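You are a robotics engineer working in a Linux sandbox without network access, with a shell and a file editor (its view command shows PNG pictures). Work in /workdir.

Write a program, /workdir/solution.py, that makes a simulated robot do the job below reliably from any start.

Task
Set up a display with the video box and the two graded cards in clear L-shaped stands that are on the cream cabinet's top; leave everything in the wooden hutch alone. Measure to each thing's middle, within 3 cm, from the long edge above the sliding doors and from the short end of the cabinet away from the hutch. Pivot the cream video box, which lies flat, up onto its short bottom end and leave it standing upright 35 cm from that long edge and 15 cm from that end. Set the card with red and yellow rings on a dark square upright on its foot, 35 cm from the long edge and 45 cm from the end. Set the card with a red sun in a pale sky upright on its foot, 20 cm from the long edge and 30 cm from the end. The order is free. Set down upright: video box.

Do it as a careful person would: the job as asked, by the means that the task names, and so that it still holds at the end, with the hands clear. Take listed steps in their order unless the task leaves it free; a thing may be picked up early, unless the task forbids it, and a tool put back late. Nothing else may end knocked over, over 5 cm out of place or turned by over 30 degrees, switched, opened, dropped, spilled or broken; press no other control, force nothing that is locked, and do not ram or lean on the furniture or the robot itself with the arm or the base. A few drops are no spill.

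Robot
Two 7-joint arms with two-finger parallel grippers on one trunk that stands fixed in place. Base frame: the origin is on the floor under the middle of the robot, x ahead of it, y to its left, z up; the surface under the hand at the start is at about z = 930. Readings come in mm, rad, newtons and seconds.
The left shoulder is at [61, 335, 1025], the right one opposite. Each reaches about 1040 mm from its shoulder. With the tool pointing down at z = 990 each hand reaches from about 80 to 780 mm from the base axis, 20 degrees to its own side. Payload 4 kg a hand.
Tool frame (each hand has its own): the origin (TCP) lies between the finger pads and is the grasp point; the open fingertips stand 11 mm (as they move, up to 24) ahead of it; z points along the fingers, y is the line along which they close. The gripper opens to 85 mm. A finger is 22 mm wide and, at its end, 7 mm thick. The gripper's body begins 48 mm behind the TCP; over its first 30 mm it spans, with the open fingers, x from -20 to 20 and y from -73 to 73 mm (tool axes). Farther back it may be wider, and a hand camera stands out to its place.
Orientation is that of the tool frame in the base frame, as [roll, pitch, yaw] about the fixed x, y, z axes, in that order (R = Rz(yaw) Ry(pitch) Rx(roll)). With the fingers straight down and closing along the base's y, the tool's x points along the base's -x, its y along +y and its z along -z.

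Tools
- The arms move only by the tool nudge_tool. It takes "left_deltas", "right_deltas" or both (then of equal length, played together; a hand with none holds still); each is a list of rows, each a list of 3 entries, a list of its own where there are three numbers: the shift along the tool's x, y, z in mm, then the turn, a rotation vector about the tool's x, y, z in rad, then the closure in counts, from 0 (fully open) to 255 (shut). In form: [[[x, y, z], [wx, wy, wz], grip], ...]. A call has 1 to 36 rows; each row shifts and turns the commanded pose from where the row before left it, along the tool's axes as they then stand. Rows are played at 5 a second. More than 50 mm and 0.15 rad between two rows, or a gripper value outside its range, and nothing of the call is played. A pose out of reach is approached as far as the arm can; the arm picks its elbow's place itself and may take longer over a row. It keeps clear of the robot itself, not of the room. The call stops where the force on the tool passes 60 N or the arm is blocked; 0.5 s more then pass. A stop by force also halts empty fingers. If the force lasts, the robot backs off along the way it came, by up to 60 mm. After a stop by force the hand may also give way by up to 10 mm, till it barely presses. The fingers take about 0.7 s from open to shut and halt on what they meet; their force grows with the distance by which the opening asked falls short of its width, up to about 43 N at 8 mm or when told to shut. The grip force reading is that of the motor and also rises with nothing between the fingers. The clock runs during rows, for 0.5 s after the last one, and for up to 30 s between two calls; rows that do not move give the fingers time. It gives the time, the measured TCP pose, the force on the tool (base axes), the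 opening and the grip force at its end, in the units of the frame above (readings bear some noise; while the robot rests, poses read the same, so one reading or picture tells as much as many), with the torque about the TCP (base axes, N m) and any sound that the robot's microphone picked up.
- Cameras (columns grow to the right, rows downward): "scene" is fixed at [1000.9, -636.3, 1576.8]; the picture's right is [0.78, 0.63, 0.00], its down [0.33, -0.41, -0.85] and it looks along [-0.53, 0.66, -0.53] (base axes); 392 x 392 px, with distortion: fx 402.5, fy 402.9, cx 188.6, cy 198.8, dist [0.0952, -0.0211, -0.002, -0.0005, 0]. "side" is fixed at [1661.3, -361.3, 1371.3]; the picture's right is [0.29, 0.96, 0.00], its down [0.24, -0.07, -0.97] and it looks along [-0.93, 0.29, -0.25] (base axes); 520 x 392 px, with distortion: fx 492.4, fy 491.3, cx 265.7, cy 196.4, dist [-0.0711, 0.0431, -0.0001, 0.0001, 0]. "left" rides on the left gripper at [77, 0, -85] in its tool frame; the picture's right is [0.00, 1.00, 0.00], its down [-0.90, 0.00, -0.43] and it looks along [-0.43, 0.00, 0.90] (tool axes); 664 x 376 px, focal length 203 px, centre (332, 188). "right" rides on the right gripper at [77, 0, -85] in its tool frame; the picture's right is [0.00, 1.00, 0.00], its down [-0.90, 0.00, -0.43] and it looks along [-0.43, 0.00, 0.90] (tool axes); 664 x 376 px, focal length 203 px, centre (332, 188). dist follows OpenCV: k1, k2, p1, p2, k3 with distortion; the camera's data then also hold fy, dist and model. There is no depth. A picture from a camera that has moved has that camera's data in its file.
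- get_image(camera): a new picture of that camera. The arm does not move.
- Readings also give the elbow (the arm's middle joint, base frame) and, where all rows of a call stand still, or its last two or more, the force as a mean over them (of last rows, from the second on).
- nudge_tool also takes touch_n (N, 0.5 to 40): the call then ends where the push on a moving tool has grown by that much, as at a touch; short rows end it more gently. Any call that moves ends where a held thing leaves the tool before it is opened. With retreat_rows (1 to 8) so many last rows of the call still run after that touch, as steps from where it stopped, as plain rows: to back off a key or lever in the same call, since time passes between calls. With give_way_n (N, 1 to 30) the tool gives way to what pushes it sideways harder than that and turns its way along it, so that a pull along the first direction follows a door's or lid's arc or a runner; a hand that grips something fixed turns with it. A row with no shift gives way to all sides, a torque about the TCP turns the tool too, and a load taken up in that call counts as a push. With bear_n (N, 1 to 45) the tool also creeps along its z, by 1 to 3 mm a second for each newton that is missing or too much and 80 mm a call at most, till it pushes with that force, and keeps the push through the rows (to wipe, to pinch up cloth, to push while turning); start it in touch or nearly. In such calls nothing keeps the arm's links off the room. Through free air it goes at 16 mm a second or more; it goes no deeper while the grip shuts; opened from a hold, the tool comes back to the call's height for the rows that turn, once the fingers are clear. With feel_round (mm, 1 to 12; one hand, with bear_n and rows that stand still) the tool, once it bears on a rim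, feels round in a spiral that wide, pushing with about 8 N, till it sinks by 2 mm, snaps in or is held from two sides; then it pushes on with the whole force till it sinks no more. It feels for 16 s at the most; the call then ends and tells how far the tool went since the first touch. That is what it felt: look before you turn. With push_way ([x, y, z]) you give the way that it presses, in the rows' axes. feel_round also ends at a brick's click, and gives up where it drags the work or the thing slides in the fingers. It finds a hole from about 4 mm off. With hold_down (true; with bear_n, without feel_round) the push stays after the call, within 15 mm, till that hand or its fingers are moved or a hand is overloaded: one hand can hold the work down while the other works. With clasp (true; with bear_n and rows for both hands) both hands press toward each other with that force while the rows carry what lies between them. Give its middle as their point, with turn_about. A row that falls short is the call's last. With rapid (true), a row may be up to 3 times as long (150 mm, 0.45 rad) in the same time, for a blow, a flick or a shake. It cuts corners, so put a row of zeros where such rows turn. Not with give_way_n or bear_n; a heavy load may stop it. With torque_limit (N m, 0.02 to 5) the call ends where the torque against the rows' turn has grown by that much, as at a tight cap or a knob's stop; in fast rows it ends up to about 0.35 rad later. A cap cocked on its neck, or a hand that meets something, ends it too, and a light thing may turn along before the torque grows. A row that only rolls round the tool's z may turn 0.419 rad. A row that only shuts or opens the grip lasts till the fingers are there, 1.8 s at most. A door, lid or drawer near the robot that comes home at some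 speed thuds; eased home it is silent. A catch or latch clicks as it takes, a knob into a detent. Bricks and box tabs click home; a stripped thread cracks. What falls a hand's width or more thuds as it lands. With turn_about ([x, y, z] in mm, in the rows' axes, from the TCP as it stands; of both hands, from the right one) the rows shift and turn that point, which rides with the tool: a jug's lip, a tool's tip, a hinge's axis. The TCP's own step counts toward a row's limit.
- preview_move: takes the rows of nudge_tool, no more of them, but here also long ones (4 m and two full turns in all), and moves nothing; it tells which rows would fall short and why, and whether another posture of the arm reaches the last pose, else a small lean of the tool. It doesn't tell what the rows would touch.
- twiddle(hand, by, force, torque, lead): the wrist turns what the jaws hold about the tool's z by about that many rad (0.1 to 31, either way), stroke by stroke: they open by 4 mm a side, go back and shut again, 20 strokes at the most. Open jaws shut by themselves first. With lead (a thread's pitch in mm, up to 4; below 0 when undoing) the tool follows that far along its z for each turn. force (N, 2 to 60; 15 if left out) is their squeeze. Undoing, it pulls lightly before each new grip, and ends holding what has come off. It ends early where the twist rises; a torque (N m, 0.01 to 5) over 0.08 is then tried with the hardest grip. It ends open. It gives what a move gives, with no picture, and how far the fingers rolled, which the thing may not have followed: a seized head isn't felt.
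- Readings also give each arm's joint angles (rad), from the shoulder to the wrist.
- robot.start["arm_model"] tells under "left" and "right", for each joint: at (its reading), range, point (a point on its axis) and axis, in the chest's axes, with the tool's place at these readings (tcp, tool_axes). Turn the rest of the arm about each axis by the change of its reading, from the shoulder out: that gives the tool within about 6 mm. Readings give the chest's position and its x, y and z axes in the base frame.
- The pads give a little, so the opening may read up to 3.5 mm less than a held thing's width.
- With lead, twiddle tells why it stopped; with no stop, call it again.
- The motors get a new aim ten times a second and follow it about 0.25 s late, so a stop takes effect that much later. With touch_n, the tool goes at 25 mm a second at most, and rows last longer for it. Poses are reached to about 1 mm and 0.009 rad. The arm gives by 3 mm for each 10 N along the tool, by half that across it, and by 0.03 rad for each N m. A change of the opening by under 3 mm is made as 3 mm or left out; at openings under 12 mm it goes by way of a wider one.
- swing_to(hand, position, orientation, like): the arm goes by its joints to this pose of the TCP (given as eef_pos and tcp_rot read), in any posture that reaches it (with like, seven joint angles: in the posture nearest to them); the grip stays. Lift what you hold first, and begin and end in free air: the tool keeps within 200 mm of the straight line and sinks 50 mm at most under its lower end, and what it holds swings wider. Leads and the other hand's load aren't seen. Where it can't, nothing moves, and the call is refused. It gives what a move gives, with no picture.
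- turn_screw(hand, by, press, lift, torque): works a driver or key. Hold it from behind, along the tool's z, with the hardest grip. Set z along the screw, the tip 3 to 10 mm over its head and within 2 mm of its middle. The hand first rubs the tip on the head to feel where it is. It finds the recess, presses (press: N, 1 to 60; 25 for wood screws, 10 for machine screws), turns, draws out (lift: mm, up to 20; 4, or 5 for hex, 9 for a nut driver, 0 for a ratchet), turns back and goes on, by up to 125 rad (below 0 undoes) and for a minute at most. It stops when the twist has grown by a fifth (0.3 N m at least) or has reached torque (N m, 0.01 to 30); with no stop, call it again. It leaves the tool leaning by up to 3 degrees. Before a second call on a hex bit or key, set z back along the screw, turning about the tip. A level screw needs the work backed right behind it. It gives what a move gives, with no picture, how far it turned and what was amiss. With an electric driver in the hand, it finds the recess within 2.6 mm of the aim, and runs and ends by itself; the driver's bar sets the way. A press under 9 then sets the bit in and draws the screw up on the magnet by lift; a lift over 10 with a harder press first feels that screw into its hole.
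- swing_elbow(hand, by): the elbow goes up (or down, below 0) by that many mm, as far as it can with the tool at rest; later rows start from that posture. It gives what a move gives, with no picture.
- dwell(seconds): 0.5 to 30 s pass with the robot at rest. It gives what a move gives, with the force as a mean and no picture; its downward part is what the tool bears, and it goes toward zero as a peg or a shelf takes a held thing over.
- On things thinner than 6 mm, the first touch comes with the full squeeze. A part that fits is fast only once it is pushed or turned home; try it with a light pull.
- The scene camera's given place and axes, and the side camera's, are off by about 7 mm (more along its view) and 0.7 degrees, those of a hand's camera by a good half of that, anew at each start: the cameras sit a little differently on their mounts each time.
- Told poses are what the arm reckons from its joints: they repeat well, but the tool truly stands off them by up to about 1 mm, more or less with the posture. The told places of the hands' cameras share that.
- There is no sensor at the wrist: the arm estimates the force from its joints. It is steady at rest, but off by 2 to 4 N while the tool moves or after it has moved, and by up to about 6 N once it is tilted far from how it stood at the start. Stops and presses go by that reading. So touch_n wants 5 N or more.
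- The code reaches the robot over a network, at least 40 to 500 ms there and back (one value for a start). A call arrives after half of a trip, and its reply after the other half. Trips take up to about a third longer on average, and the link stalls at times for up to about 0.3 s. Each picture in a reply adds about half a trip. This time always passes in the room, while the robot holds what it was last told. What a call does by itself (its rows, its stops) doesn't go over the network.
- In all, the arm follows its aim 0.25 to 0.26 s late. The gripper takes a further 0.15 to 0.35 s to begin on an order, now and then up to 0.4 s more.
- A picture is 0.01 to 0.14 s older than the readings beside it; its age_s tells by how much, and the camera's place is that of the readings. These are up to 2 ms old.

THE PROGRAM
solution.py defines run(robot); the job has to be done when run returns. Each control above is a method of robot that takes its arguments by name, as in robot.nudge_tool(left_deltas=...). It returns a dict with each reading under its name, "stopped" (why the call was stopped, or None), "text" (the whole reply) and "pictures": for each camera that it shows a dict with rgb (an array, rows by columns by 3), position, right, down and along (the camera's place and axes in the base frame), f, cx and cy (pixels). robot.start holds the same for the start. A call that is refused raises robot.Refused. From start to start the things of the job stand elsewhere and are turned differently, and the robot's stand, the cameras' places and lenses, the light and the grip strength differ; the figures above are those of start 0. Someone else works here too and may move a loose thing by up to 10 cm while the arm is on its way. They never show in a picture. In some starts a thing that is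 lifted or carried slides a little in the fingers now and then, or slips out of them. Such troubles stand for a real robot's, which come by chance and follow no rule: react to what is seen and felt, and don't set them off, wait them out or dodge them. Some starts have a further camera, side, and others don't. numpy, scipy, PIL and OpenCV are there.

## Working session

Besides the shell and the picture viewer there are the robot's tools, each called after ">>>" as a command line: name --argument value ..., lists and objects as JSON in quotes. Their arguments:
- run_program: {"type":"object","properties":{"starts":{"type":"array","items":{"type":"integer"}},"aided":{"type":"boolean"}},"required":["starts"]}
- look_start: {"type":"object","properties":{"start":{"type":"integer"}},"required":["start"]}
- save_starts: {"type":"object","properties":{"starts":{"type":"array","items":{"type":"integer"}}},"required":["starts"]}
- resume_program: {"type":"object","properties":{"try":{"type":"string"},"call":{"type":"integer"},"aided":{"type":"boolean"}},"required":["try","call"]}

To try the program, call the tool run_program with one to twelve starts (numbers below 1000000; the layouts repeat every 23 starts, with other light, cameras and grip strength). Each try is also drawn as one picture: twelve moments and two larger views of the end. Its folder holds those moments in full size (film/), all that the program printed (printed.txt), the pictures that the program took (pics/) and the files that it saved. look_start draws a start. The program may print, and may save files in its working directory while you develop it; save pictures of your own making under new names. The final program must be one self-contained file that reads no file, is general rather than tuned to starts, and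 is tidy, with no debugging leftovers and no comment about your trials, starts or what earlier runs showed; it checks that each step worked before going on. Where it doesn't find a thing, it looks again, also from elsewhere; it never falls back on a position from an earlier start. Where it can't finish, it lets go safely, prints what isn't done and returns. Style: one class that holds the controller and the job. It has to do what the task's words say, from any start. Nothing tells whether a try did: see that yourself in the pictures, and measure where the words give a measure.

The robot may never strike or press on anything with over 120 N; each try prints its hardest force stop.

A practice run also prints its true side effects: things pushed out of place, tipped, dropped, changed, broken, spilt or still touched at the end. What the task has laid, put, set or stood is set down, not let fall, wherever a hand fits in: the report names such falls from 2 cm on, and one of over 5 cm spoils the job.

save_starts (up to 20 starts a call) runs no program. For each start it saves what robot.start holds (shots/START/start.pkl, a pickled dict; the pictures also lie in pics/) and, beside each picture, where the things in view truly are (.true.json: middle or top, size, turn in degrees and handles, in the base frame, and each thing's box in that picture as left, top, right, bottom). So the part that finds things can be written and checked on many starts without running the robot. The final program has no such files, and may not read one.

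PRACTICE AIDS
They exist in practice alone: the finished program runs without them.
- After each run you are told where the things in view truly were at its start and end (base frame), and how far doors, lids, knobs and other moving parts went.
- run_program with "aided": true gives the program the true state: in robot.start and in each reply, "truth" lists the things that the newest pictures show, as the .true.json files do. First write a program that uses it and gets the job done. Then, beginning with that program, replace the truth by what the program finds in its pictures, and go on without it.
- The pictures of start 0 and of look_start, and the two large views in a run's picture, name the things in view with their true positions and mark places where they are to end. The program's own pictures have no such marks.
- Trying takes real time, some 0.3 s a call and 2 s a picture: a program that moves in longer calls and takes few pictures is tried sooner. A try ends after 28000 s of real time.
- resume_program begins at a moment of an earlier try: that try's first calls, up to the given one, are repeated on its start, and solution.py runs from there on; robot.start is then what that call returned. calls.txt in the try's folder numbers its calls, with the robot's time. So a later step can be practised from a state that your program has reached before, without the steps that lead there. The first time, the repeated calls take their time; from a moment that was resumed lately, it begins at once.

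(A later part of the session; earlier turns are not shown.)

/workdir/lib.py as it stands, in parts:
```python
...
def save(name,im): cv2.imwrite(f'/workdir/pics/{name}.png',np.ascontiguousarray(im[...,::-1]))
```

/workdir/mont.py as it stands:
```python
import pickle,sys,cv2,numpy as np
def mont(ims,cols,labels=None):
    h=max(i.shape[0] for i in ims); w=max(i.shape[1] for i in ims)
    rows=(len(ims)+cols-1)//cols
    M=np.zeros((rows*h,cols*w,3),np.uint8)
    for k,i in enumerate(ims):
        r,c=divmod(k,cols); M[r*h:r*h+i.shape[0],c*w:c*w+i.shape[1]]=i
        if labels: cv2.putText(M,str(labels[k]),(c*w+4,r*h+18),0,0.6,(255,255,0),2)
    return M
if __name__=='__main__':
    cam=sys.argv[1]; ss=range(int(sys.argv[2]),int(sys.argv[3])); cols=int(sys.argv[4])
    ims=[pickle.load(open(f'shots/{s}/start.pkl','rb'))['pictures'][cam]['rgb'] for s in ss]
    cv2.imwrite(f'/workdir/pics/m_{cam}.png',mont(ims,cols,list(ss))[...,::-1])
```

```bash
cd /workdir; cut -c1-230 runs/008_start0/printed.txt | head -22; python3 -c "
from lib import *
L=pickle.load(open('runs/008_start0/log.pkl','rb'))
print(len(L))
save('a',mont([l['pic']['rgb'] for l in L[:12]],3,[l['tag'] for l in L]))"
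```

```text
pivot left 3.566066418460147
[50] hover: stop=None p=[303.6, -200.3, 1083.1] F=[0.1, 0.9, -0.1] T=[-0.15, -0.17, 0.29] w=85.3 g=0.1 q=[0.763, 0.255, -0.581, 2.135, -0.794, -0.489, 1.689] []
[53] near: stop=None p=[249.4, -199.6, 987.0] F=[-2.7, 1.9, 0.1] T=[-0.13, -0.36, 0.58] w=85.3 g=0.1 q=[1.25, 0.784, -0.456, 2.363, -0.705, -1.604, 1.688] []
[57] at grasp: stop=None p=[271.7, -200.0, 942.8] F=[-2.6, 2.3, 0.5] T=[-0.1, -0.08, 0.46] w=85.3 g=0.0 q=[1.398, 1.019, -0.159, 2.332, -0.623, -1.817, 1.56] []
[60] shut: stop=None p=[271.7, -199.9, 943.0] F=[-2.9, 2.9, 0.9] T=[0.11, 0.02, 0.47] w=25.2 g=24.3 q=[1.398, 1.019, -0.159, 2.332, -0.623, -1.817, 1.56] []
[62] pivot: stop=None p=[284.9, -200.6, 998.2] F=[-1.6, 2.4, -0.9] T=[-0.32, -0.25, 0.33] w=25.2 g=24.8 q=[1.229, 0.639, -0.297, 2.346, -0.62, -1.323, 1.578] []
[64] pivot: stop=None p=[314.3, -200.1, 1049.1] F=[-1.8, 1.4, -2.6] T=[-0.35, -0.12, 0.38] w=25.2 g=24.9 q=[0.969, 0.34, -0.354, 2.218, -0.565, -0.679, 1.508] []
[66] pivot: stop=None p=[358.3, -200.4, 1085.2] F=[-2.1, 1.1, -2.7] T=[-0.44, -0.19, 0.32] w=25.2 g=24.8 q=[0.641, 0.258, -0.459, 1.976, -0.454, -0.098, 1.319] []
[69] pivot: stop=None p=[410.6, -199.6, 1108.6] F=[-1.1, 0.9, -2.8] T=[-0.27, -0.22, 0.3] w=25.2 g=24.5 q=[0.332, 0.368, -0.628, 1.677, -0.483, 0.361, 1.272] []
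[71] pivot: stop=None p=[468.8, -199.8, 1112.8] F=[-1.8, 0.1, -1.5] T=[-0.38, -0.35, 0.43] w=25.2 g=24.8 q=[0.291, 0.562, -0.567, 1.325, -0.494, 0.784, 1.136] []
[72] down: stop=None p=[468.0, -200.2, 1112.9] F=[-0.7, 1.2, -0.5] T=[-0.39, -0.24, 0.28] w=25.2 g=24.9 q=[0.291, 0.562, -0.569, 1.328, -0.497, 0.78, 1.138] []
carry video box right 0.6392721916435472
[89] hover: stop=None p=[469.3, -232.8, 1176.1] F=[-0.1, 2.3, 0.1] T=[-0.75, 0.04, -0.17] w=85.3 g=0.1 q=[-0.089, 0.236, 0.07, 1.302, -0.532, 1.677, 1.688] []
[93] at grasp: stop=None p=[469.2, -187.2, 1097.8] F=[-1.1, 1.8, 0.2] T=[-0.41, -0.14, -0.17] w=85.3 g=0.0 q=[-0.017, 0.248, 0.023, 1.539, -0.538, 1.408, 1.717] []
[95] shut: stop=None p=[469.1, -187.6, 1097.9] F=[-1.3, 1.2, 0.3] T=[-0.43, -0.11, -0.15] w=25.6 g=25.3 q=[-0.017, 0.248, 0.023, 1.539, -0.538, 1.408, 1.717] []
[103] carried: stop=None p=[643.4, -217.2, 1114.0] F=[-2.0, 2.9, 0.8] T=[-0.23, -0.05, -0.05] w=25.2 g=24.2 q=[0.003, 0.541, 0.131, 1.045, -0.581, 1.443, 1.368] []
[104] down: stop=stopped in row 5 (right hand): the force on the tool changed by as much as was asked; the commanded pose now lies on the row's line, as far along as the tool got p=[642.4, -217.5, 1113.5] F=[-2.1, 3.6, -1.2] T=[-0
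carry rings card left 0.4658011985341274
[123] hover: stop=None p=[314.2, 74.8, 1132.9] F=[-1.1, 0.6, -0.4] T=[-0.25, -0.06, 0.05] w=85.3 g=0.1 q=[0.789, 0.021, -0.105, 1.574, 0.129, 1.429, 0.754] []
[127] at grasp: stop=None p=[329.3, 73.8, 1045.2] F=[0.0, 0.1, 1.5] T=[-0.07, 0.05, 0.01] w=85.3 g=0.0 q=[0.759, 0.08, -0.106, 1.794, 0.143, 1.148, 0.742] []
[130] shut: stop=None p=[329.3, 73.7, 1045.1] F=[0.1, 0.4, 1.2] T=[-0.12, 0.01, 0.02] w=6.1 g=40.8 q=[0.759, 0.08, -0.106, 1.796, 0.145, 1.147, 0.742] []
[137] carried: stop=None p=[641.6, 101.2, 1058.1] F=[0.7, -0.6, -0.3] T=[-0.06, 0.19, -0.05] w=6.1 g=41.4 q=[0.421, 0.66, 0.054, 0.894, 0.014, 1.419, 1.278] []
23
```

View /workdir/pics/a.png

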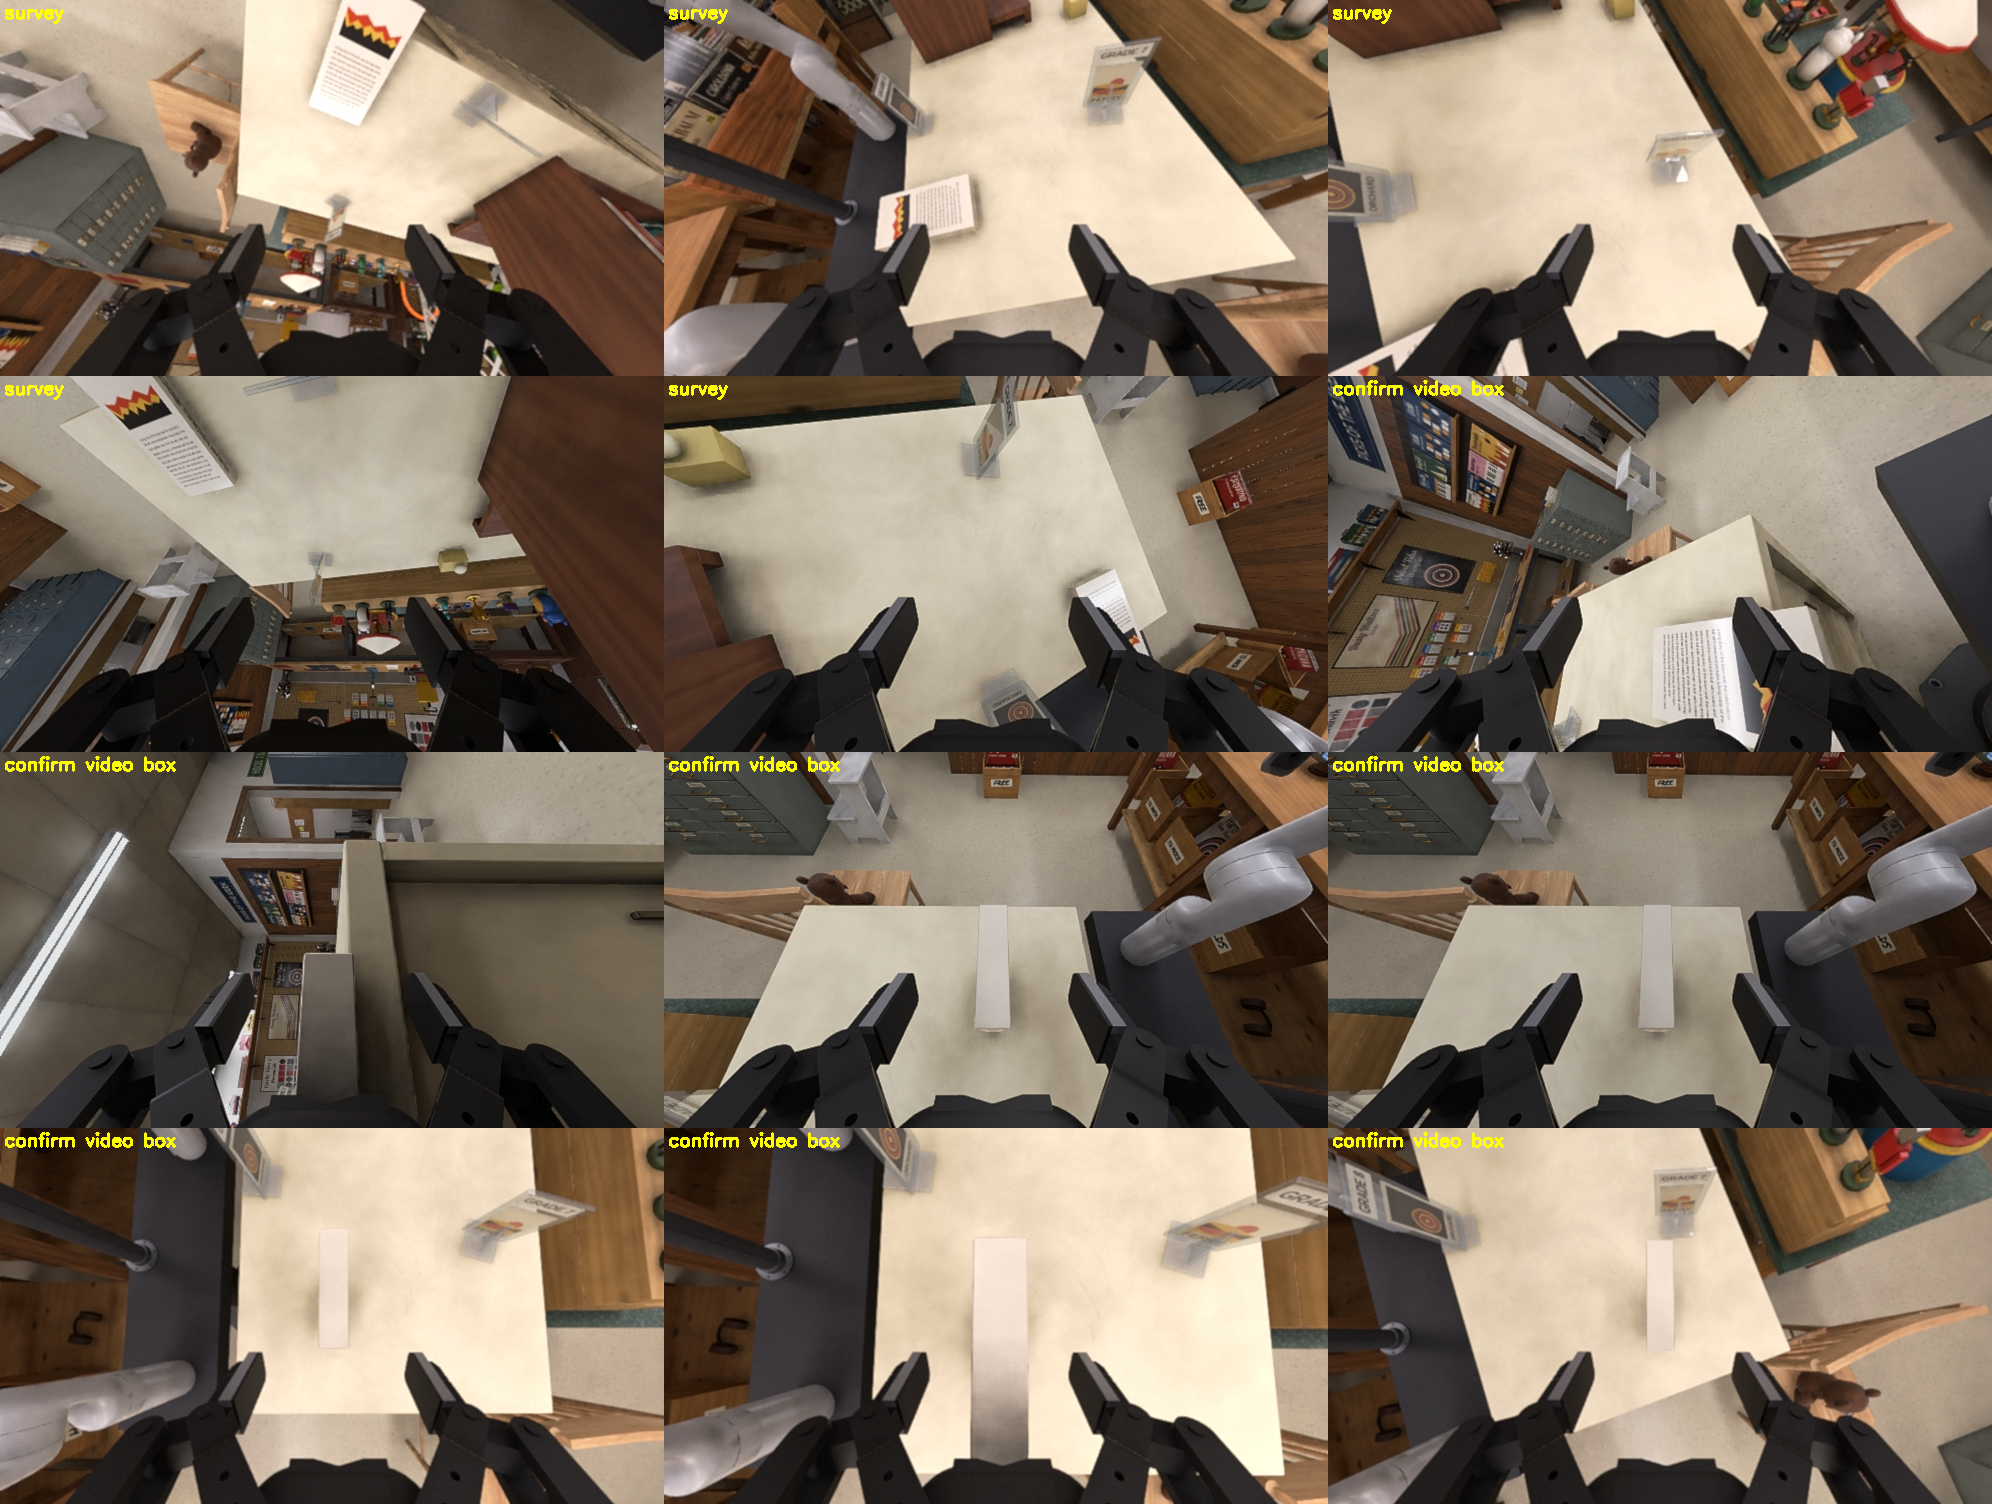

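```bash
cd /workdir && ls -la . src runs && cat src/a_head.py src/b_motion.py
```

```text
.:
total 116
drwxr-xr-x  7 agent agent  4096 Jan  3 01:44 .
drwxr-xr-x 22 root  root   4096 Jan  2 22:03 ..
-rw-r--r--  1 agent agent  1688 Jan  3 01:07 feas.py
-rw-r--r--  1 agent agent  1375 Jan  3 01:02 geo1.py
-rw-r--r--  1 agent agent   677 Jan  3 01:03 geo2.py
-rw-r--r--  1 agent agent   864 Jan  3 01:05 geo3.py
-rw-r--r--  1 agent agent   625 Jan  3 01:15 geo4.py
-rw-r--r--  1 agent agent  1852 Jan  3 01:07 kin.py
-rw-r--r--  1 agent agent  1718 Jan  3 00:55 lib.py
-rw-r--r--  1 agent agent   694 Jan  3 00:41 mont.py
-rw-r--r--  1 agent agent  1777 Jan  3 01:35 off1.py
-rw-r--r--  1 agent agent   960 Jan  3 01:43 off2.py
-rw-r--r--  1 agent agent   529 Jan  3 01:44 off3.py
-rw-r--r--  1 agent agent  1014 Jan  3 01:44 off4.py
drwxr-xr-x  2 agent agent  4096 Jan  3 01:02 pics
drwxr-xr-x  8 agent agent  4096 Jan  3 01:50 runs
drwxr-xr-x 42 agent agent  4096 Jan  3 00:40 shots
-rw-r--r--  1 agent agent 34053 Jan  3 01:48 solution.py
drwxr-xr-x  2 agent agent  4096 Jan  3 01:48 src
drwxr-xr-x  3 agent agent  4096 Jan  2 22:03 start0
-rw-r--r--  1 agent agent   648 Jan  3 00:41 tab.py

runs:
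total 32
drwxr-xr-x 8 agent agent 4096 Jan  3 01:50 .
drwxr-xr-x 7 agent agent 4096 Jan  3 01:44 ..
drwxr-xr-x 4 agent agent 4096 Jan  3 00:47 003_start0
drwxr-xr-x 4 agent agent 4096 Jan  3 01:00 004_start19
drwxr-xr-x 4 agent agent 4096 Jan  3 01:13 005_start6
drwxr-xr-x 4 agent agent 4096 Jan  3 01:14 006_start6
drwxr-xr-x 4 agent agent 4096 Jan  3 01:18 007_start6
drwxr-xr-x 4 agent agent 4096 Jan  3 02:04 008_start0

src:
total 52
drwxr-xr-x 2 agent agent  4096 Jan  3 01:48 .
drwxr-xr-x 7 agent agent  4096 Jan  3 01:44 ..
-rw-r--r-- 1 agent agent  2995 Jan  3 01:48 a_head.py
-rw-r--r-- 1 agent agent 16934 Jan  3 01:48 b_motion.py
-rw-r--r-- 1 agent agent  2014 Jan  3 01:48 c_truth.py
-rw-r--r-- 1 agent agent  7712 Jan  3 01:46 d_plan.py
-rw-r--r-- 1 agent agent  4398 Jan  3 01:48 e_job.py
"""Set up a display on the cream cabinet: stand the video box up and place the two cards.

Lengths are in mm, angles in rad, and poses are 4 x 4 matrices in the base frame. A thing's
own frame has its origin under its middle as it stands, x across it, y to its back, z up.
"""
import cv2
import numpy as np
from scipy.spatial.transform import Rotation

X, Y, Z = 0, 1, 2
HANDS = ("left", "right")
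BOX, RINGS, SUN = "video box", "rings card", "sun card"
# Distances from the long edge above the doors and from the end away from the hutch.
GOALS = {BOX: (350.0, 150.0), RINGS: (350.0, 450.0), SUN: (200.0, 300.0)}

TOP = 930.0                          # height of the cabinet's top
DEPTH, FREE_LENGTH = 550.0, 670.0    # its depth, and its length up to the hutch
BOX_SIZE = (105.0, 26.0, 190.0)
SLAB_SIZE = (80.0, 6.0, 135.0)       # a card in its case
FOOT_SIZE = (60.0, 70.0, 3.0)        # the foot of its stand

LIFT = 14.0       # things are carried this far above the top
HOVER = 90.0      # the hand stops this far short of a standing thing to look at it
OVERHANG = 35.0   # how far the box has to stick out for a finger to get under it

# Hand, place of its camera and point looked at, measured from the cabinet's corner.
VIEWS = [("right", (-40, 130, 380), (170, 180, 0)), ("right", (250, 20, 340), (230, 380, 0)),
         ("right", (330, 220, 330), (470, 400, 0)), ("left", (-20, 470, 370), (220, 400, 0)),
         ("left", (260, 470, 350), (380, 300, 0))]


def shift(x=0.0, y=0.0, z=0.0):
    """Translations; the arguments may be arrays."""
    x, y, z = np.broadcast_arrays(x, y, z)
    pose = np.tile(np.eye(4), x.shape + (1, 1))
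    pose[..., 0, 3], pose[..., 1, 3], pose[..., 2, 3] = x, y, z
    return pose


def turn(axis, angle):
    """Rotations about a coordinate axis; the angle may be an array."""
    angle = np.asarray(angle, float)
    pose = np.tile(np.eye(4), angle.shape + (1, 1))
    i, j = (axis + 1) % 3, (axis + 2) % 3
    pose[..., i, i] = pose[..., j, j] = np.cos(angle)
    pose[..., j, i], pose[..., i, j] = np.sin(angle), -np.sin(angle)
    return pose


def apply(pose, points):
    """Points (k, 3) moved by poses (..., 4, 4), as (..., k, 3)."""
    return np.asarray(points) @ np.swapaxes(pose[..., :3, :3], -1, -2) + pose[..., None, :3, 3]


def unit(vectors):
    return vectors / np.maximum(np.linalg.norm(vectors, axis=-1, keepdims=True), 1e-9)


def combos(*axes):
    """All combinations of the values along the axes, as one flat array for each axis."""
    return [grid.ravel() for grid in np.meshgrid(*axes, indexing="ij")]


def wrap(angle):
    return (angle + np.pi) % (2 * np.pi) - np.pi


def heading(pose):
    return np.arctan2(pose[..., 1, 0], pose[..., 0, 0])


SLAB = shift(0, -10, 3) @ turn(X, np.radians(-10))   # the slab leans back on its foot
FLAT = shift(0, 95, 13) @ turn(X, np.pi / 2)         # the box lying, its middle over the origin
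CAMERA = shift(77, 0, -85)                           # a hand's camera in the tool frame


class DisplayJob:
    """The controller of both arms, and the job that it does with them."""

    def __init__(self, robot):
        self.robot = robot
        self.state = dict(robot.start)
        self.random = np.random.default_rng(0)
        self.arms = {hand: self.read_arm(hand) for hand in HANDS}
        self.grip = dict.fromkeys(HANDS, 0)
        self.corner = None    # frame at the corner from which the goals are measured
        self.things = {}      # name -> pose, for what has been seen
        self.clutter = []     # blocks round whatever else stands on the top
        self.rest = {hand: self.rest_posture(hand) for hand in HANDS}

    # ---------------------------------------------------------------- arm model

    def read_arm(self, hand):
        model = self.state["arm_model"][hand]
        chest = shift(*self.state["chest position"])
        chest[:3, :3] = np.array(self.state["chest axes"]).T
        tool = shift(*model["tcp"])
        tool[:3, :3] = Rotation.from_matrix(np.array(model["tool_axes"]).T).as_matrix()
        low, high = np.array(model["range"]).T
        low[3] += 0.2   # the elbow is never stretched straight
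        return {"at": np.array(model["at"]), "low": low, "high": high, "tool": chest @ tool,
                "point": apply(chest, model["point"]),
                "axis": unit(np.array(model["axis"]) @ chest[:3, :3].T)}

    def forward(self, hand, q):
        """Tool poses, joint points and joint axes for postures (n, 7)."""
        arm = self.arms[hand]
        spin, offset = np.tile(np.eye(3), (len(q), 1, 1)), np.zeros((len(q), 3))
        points, axes = [], []
        for point, axis, angle in zip(arm["point"], arm["axis"], (q - arm["at"]).T):
            points.append(spin @ point + offset)
            axes.append(spin @ axis)
            skew, angle = np.cross(np.eye(3), axis), angle[:, None, None]
            spin = spin @ (np.eye(3) + np.sin(angle) * skew + (1 - np.cos(angle)) * (skew @ skew))
            offset = points[-1] - spin @ point
        moved = shift(*offset.T)
        moved[:, :3, :3] = spin
        return moved @ arm["tool"], np.stack(points, 1), np.stack(axes, 1)

    def inverse(self, hand, targets, q, rounds, margin=0.0):
        """Postures for the targets by least joint motion from q, and their errors in mm."""
        arm, lever = self.arms[hand], 300.0
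        low, high = arm["low"] + margin, arm["high"] - margin
        for done in range(rounds + 1):
            tool, points, axes = self.forward(hand, q)
            spin = targets[..., :3, :3] @ np.swapaxes(tool[:, :3, :3], 1, 2)
            sine = (spin[:, [2, 0, 1], [1, 2, 0]] - spin[:, [1, 2, 0], [2, 0, 1]]) / 2
            angle = np.arctan2(np.linalg.norm(sine, axis=1), (np.trace(spin, 0, 1, 2) - 1) / 2)
            error = np.c_[(targets[..., :3, 3] - tool[:, :3, 3]) / lever, unit(sine) * angle[:, None]]
            if done == rounds:
                return q, np.linalg.norm(error, axis=1) * lever
            effect = np.concatenate([np.cross(axes, tool[:, None, :3, 3] - points) / lever, axes], 2)
            pull = (effect @ error[..., None])[..., 0]
            effect[((q >= high) & (pull > 0)) | ((q <= low) & (pull < 0))] = 0
            normal = np.swapaxes(effect, 1, 2) @ effect + 1e-3 * np.eye(6)
            step = (effect @ np.linalg.solve(normal, error[..., None]))[..., 0]
            step /= np.maximum(1, np.abs(step).max(1, keepdims=True) / 0.4)
            q = np.clip(q + step, low, high)

    def postures(self, hand, targets, tries):
        """Assorted postures that reach the targets, and the index of the target of each."""
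        wrists = apply(targets, [[0, 0, -310]])[:, 0]
        span = np.linalg.norm(wrists - self.arms[hand]["point"][1], axis=1)
        index = np.repeat(np.flatnonzero((span > 250) & (span < 732)), tries)
        seeds = self.random.uniform([-1.6, 0.0, -1.4, 0.6, -2.0, -1.5, -2.8],
                                    [1.6, 1.2, 1.4, 2.0, 2.0, 1.9, 2.8], (len(index), 7))
        q, error = self.inverse(hand, targets[index], seeds, 25, margin=0.13)
        return q[error < 1], index[error < 1]

    def rest_posture(self, hand):
        """The hand drawn back in front of its own shoulder, pointing down."""
        side = 1 if hand == "left" else -1
        target = shift(200, 360 * side, 1190) @ turn(Z, 0.6 * side) @ turn(Y, np.pi)
        return self.inverse(hand, target, np.array([[0, 0, 0, 1.5, 0, 1.6, 2.4]]), 40, 0.2)[0][0]

    # ---------------------------------------------------------------- clearance

    @staticmethod
    def block(frame, low, high, radius=0.0):
        """A box between two corners in a frame, grown by a radius."""
        low, high = np.array(low, float), np.array(high, float)
        return frame @ shift(*(low + high) / 2), (high - low) / 2, radius

    @classmethod
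    def rod(cls, start, end, radius):
        along = np.subtract(end, start)
        frame = (shift(*start) @ turn(Z, np.arctan2(along[1], along[0]))
                 @ turn(Y, np.arctan2(np.hypot(*along[:2]), along[2])))
        return cls.block(frame, (0, 0, 0), (0, 0, np.linalg.norm(along)), radius)

    @classmethod
    def solid(cls, frame, size):
        """A block of this size that stands on the origin of the frame."""
        return cls.block(frame, (-size[0] / 2, -size[1] / 2, 0), (size[0] / 2, size[1] / 2, size[2]))

    @classmethod
    def shape(cls, name, pose):
        if name == BOX:
            return [cls.solid(pose, BOX_SIZE)]
        return [cls.solid(pose @ SLAB, SLAB_SIZE), cls.solid(pose, FOOT_SIZE)]

    @staticmethod
    def distance(points, blocks):
        """Distance from each point to the nearest block."""
        flat = points.reshape(-1, 3)
        nearest = np.full(len(flat), 1e4)
        for frame, half, radius in blocks:
            beyond = np.maximum(np.abs((flat - frame[:3, 3]) @ frame[:3, :3]) - half, 0)
            nearest = np.minimum(nearest, np.sqrt(np.einsum("ij,ij->i", beyond, beyond)) - radius)
        return nearest.reshape(points.shape[:-1])

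    def loose_blocks(self, without=None):
        return self.clutter + [block for name, pose in self.things.items() if name != without
                               for block in self.shape(name, pose)]

    def obstacles(self, hand, without=None, other_q=None):
        """All that this arm must keep off; the other arm is taken to be at rest."""
        other = HANDS[1 - HANDS.index(hand)]
        tool, points, _ = self.forward(other, (self.rest[other] if other_q is None else other_q)[None])
        base, shoulder, _, elbow, _, wrist, _ = points[0]
        blocks = [self.block(np.eye(4), (-140, -460, 0), (150, 460, 740)),       # platform
                  self.rod((-60, 0, 740), (-60, 0, 1500), 25),                   # mast
                  self.block(np.eye(4), (-110, -120, 1460), (0, 120, 1580)),     # head
                  self.block(np.eye(4), (-900, -900, 0), (-330, 900, 2000)),     # the room behind
                  self.rod(base * [1, 1, 0], shoulder, 55), self.rod(shoulder, elbow, 55),
                  self.rod(elbow, wrist, 55), self.rod(wrist, apply(tool[0], [[0, 0, -60]])[0], 100)]
        if self.corner is not None:
            blocks += [self.block(self.corner, (0, 0, -TOP), (DEPTH, 2000, 0)),
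                       self.block(self.corner, (60, FREE_LENGTH, 0), (270, 2000, 900), 5),
                       self.block(self.corner, (60, FREE_LENGTH + 20, 0), (390, 2000, 900), 5)]
        return blocks + self.loose_blocks(without)

    def slack(self, hand, q, blocks, opening=85.0):
        """Room in mm that the postures leave beyond the safety margins of the arm's parts."""
        tool, points, _ = self.forward(hand, q)
        pad, tip = opening / 2 + 5, 23 - 12 * (opening / 85) ** 2
        # Balls round the hand: x, y, z, radius with margin, and how much a free mm counts there.
        parts = [(0, 0, -80, 42, 2), (-8, 0, -108, 56, 2), (86, 0, -102, 36, 1), (55, 0, -118, 28, 1),
                 (0, 0, -155, 52, 1), (0, 0, -200, 54, 1), (0, 0, -250, 60, 1)]
        for side in (-1, 1):
            parts += [(0, side * pad, tip - 11, 11, 4), (0, side * pad, tip - 28, 13, 3),
                      (0, side * (pad + 9), tip - 52, 23, 2), (0, side * 54, -75, 29, 2),
                      (58, side * 25, -160, 35, 1)]
        parts = np.array(parts, float)
        share = np.array([0.25, 0.5, 0.75, 1.0])[:, None]
        shoulder, elbow, wrist = (points[:, None, joint] for joint in (1, 3, 5))
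        centres = np.concatenate([shoulder + share * (elbow - shoulder), elbow + share * (wrist - elbow),
                                  apply(tool, parts[:, :3])], 1)
        radii = np.r_[70, 70, 75, 82, 72, 68, 66, 66, parts[:, 3]]
        room = ((self.distance(centres, blocks) - radii) * np.r_[np.ones(8), parts[:, 4]]).min(1)
        base, joint = self.arms[hand]["point"][:2]
        column = self.distance(centres[:, 6:], [self.rod(base * [1, 1, 0], joint, 55)]) - radii[6:]
        upper = np.linalg.norm(centres[:, 8:, None] - centres[:, None, :3], axis=3) - radii[8:, None] - 60
        return np.minimum(room, np.minimum(column.min(1), upper.min((1, 2))))

    def strain(self, hand, q, blocks, opening=85.0):
        """How awkward the postures are: 0 if roomy, infinite if too tight to use."""
        arm = self.arms[hand]
        play = np.minimum(q - arm["low"], arm["high"] - q).min(1)
        room = self.slack(hand, q, blocks, opening)
        cost = 8 * np.clip(0.3 - play, 0, None) + np.clip(1 - room / 30, 0, None) ** 2 * 3
        return np.where((play < 0.07) | (room < 0), np.inf, cost)

    def rehearse(self, hand, q, paths, blocks, opening=85.0):
        """Follow tool paths (n, k, 4, 4) as the arm would: last postures and worst strains."""
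        q, worst = q.copy(), np.zeros(len(q))
        for step in range(paths.shape[1]):
            alive = np.flatnonzero(np.isfinite(worst))
            moved, error = self.inverse(hand, paths[alive, step], q[alive], 3)
            lost = (error > 1.5) | (np.abs(moved - q[alive]).max(1, initial=0) > 0.6)
            cost = np.where(lost, np.inf, self.strain(hand, moved, blocks, opening))
            q[alive], worst[alive] = moved, np.maximum(worst[alive], cost)
        return q, worst

    # ---------------------------------------------------------------- moving

    def tool(self, hand):
        pose = shift(*self.state[hand + "_eef_pos"])
        pose[:3, :3] = Rotation.from_euler("xyz", self.state[hand + "_tcp_rot"]).as_matrix()
        return pose

    def joints(self, hand):
        return np.array(self.state[hand + "_joint angles"])

    def width(self, hand):
        return self.state[hand + "_grip_width"]

    def rows(self, hand, poses, stride):
        """Rows that lead the tool through the poses, at most stride mm at a time."""
        rows, now = [], self.tool(hand)
        for pose in poses:
            gap = np.linalg.inv(now) @ pose
            spin = Rotation.from_matrix(gap[:3, :3]).as_rotvec()
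            count = int(max(np.linalg.norm(gap[:3, 3]) / stride, np.linalg.norm(spin) * 250 / stride)) + 1
            for done in range(count):
                step = Rotation.from_rotvec(-spin * done / count).apply(gap[:3, 3] / count)
                rows.append([step.tolist(), (spin / count).tolist(), self.grip[hand]])
            now = pose
        return rows

    def follow(self, hand, poses, stride=20.0, **options):
        """Move the tool through the poses; False if it was stopped or fell short."""
        poses = list(poses)
        while poses:
            count = len(poses)
            while count > 1 and len(self.rows(hand, poses[:count], stride)) > 36:
                count -= 1
            rows = self.rows(hand, poses[:count], stride)
            self.state.update(self.robot.nudge_tool(**{hand + "_deltas": rows[:36]}, **options))
            if self.state["stopped"]:
                return False
            if len(rows) <= 36:
                if np.linalg.norm(self.tool(hand)[:3, 3] - poses[count - 1][:3, 3]) > 8:
                    return False
                poses = poses[count:]
        return True

    def jaws(self, hand, *openings):
        """Bring the fingers to these openings, one after the other."""
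        counts = [int(np.clip(round((85.5 - opening) / 0.336), 0, 255)) for opening in openings]
        rows = [[[0, 0, 0], [0, 0, 0], count] for count in counts + counts[-1:]]
        self.grip[hand] = counts[-1]
        self.state.update(self.robot.nudge_tool(**{hand + "_deltas": rows}))

    def route(self, hand, goal):
        """A clear way in joint space from the present posture to the goal, or None."""
        other = HANDS[1 - HANDS.index(hand)]
        start, arm = self.joints(hand), self.arms[hand]
        blocks = self.obstacles(hand, other_q=self.joints(other))
        ends = np.array([start, goal])
        at_ends = self.slack(hand, ends, blocks)

        def free(a, b):
            q = np.linspace(a, b, int(np.abs(b - a).max() / 0.04) + 2)
            away = np.abs(q[:, None] - ends).max(2)
            wanted = np.minimum(35, (at_ends - 2 + 40 * away).min(1))
            return (self.slack(hand, q, blocks) >= wanted).all()

        trees = [[[start]], [[goal]]]   # each branch is a whole way from its root
        way = [start, goal] if free(start, goal) else None
        for attempt in range(1500):
            if way:
                break
            aim = self.random.permutation(np.array([start, goal, self.rest[hand]]))[:2]
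            aim = aim[0] + self.random.random() * (aim[1] - aim[0]) + self.random.normal(0, 0.5, 7)
            aim = np.clip(aim, arm["low"] + 0.15, arm["high"] - 0.15)
            grown, opposite = trees[attempt % 2], trees[1 - attempt % 2]
            branch = min(grown, key=lambda known: np.linalg.norm(known[-1] - aim))
            aim = branch[-1] + (aim - branch[-1]) * min(1, 0.8 / np.linalg.norm(aim - branch[-1]))
            if free(branch[-1], aim):
                grown.append(branch + [aim])
                partner = min(opposite, key=lambda known: np.linalg.norm(known[-1] - aim))
                if free(aim, partner[-1]):
                    way = (grown[-1] + partner[::-1])[::1 - 2 * (attempt % 2)]
        if not way:
            return None
        short = [0]
        while short[-1] < len(way) - 1:
            later = (k for k in range(len(way) - 1, short[-1] + 1, -1) if free(way[short[-1]], way[k]))
            short.append(next(later, short[-1] + 1))
        return [way[k] for k in short]

    def travel(self, hand, goal):
        """Take the empty hand to a posture in short swings along a checked way."""
        for _ in range(4):
            if np.abs(self.joints(hand) - goal).max() < 0.03:
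                return True
            way = self.route(hand, goal)
            if way is None:
                return False
            hops = [q for a, b in zip(way, way[1:])
                    for q in np.linspace(a, b, int(np.abs(b - a).max() / 0.8) + 2)[1:]]
            for q in hops:
                pose = self.forward(hand, q[None])[0][0]
                try:
                    self.state.update(self.robot.swing_to(
                        hand=hand, position=pose[:3, 3].tolist(), like=q.tolist(),
                        orientation=Rotation.from_matrix(pose[:3, :3]).as_euler("xyz").tolist()))
                except self.robot.Refused:
                    break
                if self.state["stopped"] or np.abs(self.joints(hand) - q).max() > 0.2:
                    break
            else:
                return True
        return False

    def bring(self, hand, goal):
        """Draw the other arm back, then take this one to the posture."""
        other = HANDS[1 - HANDS.index(hand)]
        return self.travel(other, self.rest[other]) and self.travel(hand, goal)

    def effort(self, hand, q):
        """Cost of getting to the postures and back to rest."""
        return 0.1 * (np.linalg.norm(q - self.joints(hand), axis=1) + np.linalg.norm(q - self.rest[hand], axis=1))

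    def aim(self, hand, place, target):
        """Take a hand's camera near a place and point it at a target, the fingers out of the way."""
        places = place + self.random.normal(0, 1, (120, 3)) * np.linspace(5, 60, 120)[:, None]
        sight = target - places
        roll = self.random.choice([0, np.pi], len(places)) + self.random.normal(0, 0.5, len(places))
        tools = (shift(*places.T) @ turn(Z, np.arctan2(sight[:, 1], sight[:, 0]))
                 @ turn(Y, np.arccos(unit(sight)[:, 2])) @ turn(Z, roll) @ turn(Y, 0.1) @ np.linalg.inv(CAMERA))
        q, k = self.postures(hand, tools, 5)
        cost = (self.strain(hand, q, self.obstacles(hand)) + 2 * self.effort(hand, q)
                + np.linalg.norm(places - place, axis=1)[k] / 50 + np.abs(np.sin(roll[k])))
        return any(self.bring(hand, q[n]) for n in np.argsort(cost)[:3] if np.isfinite(cost[n]))
```

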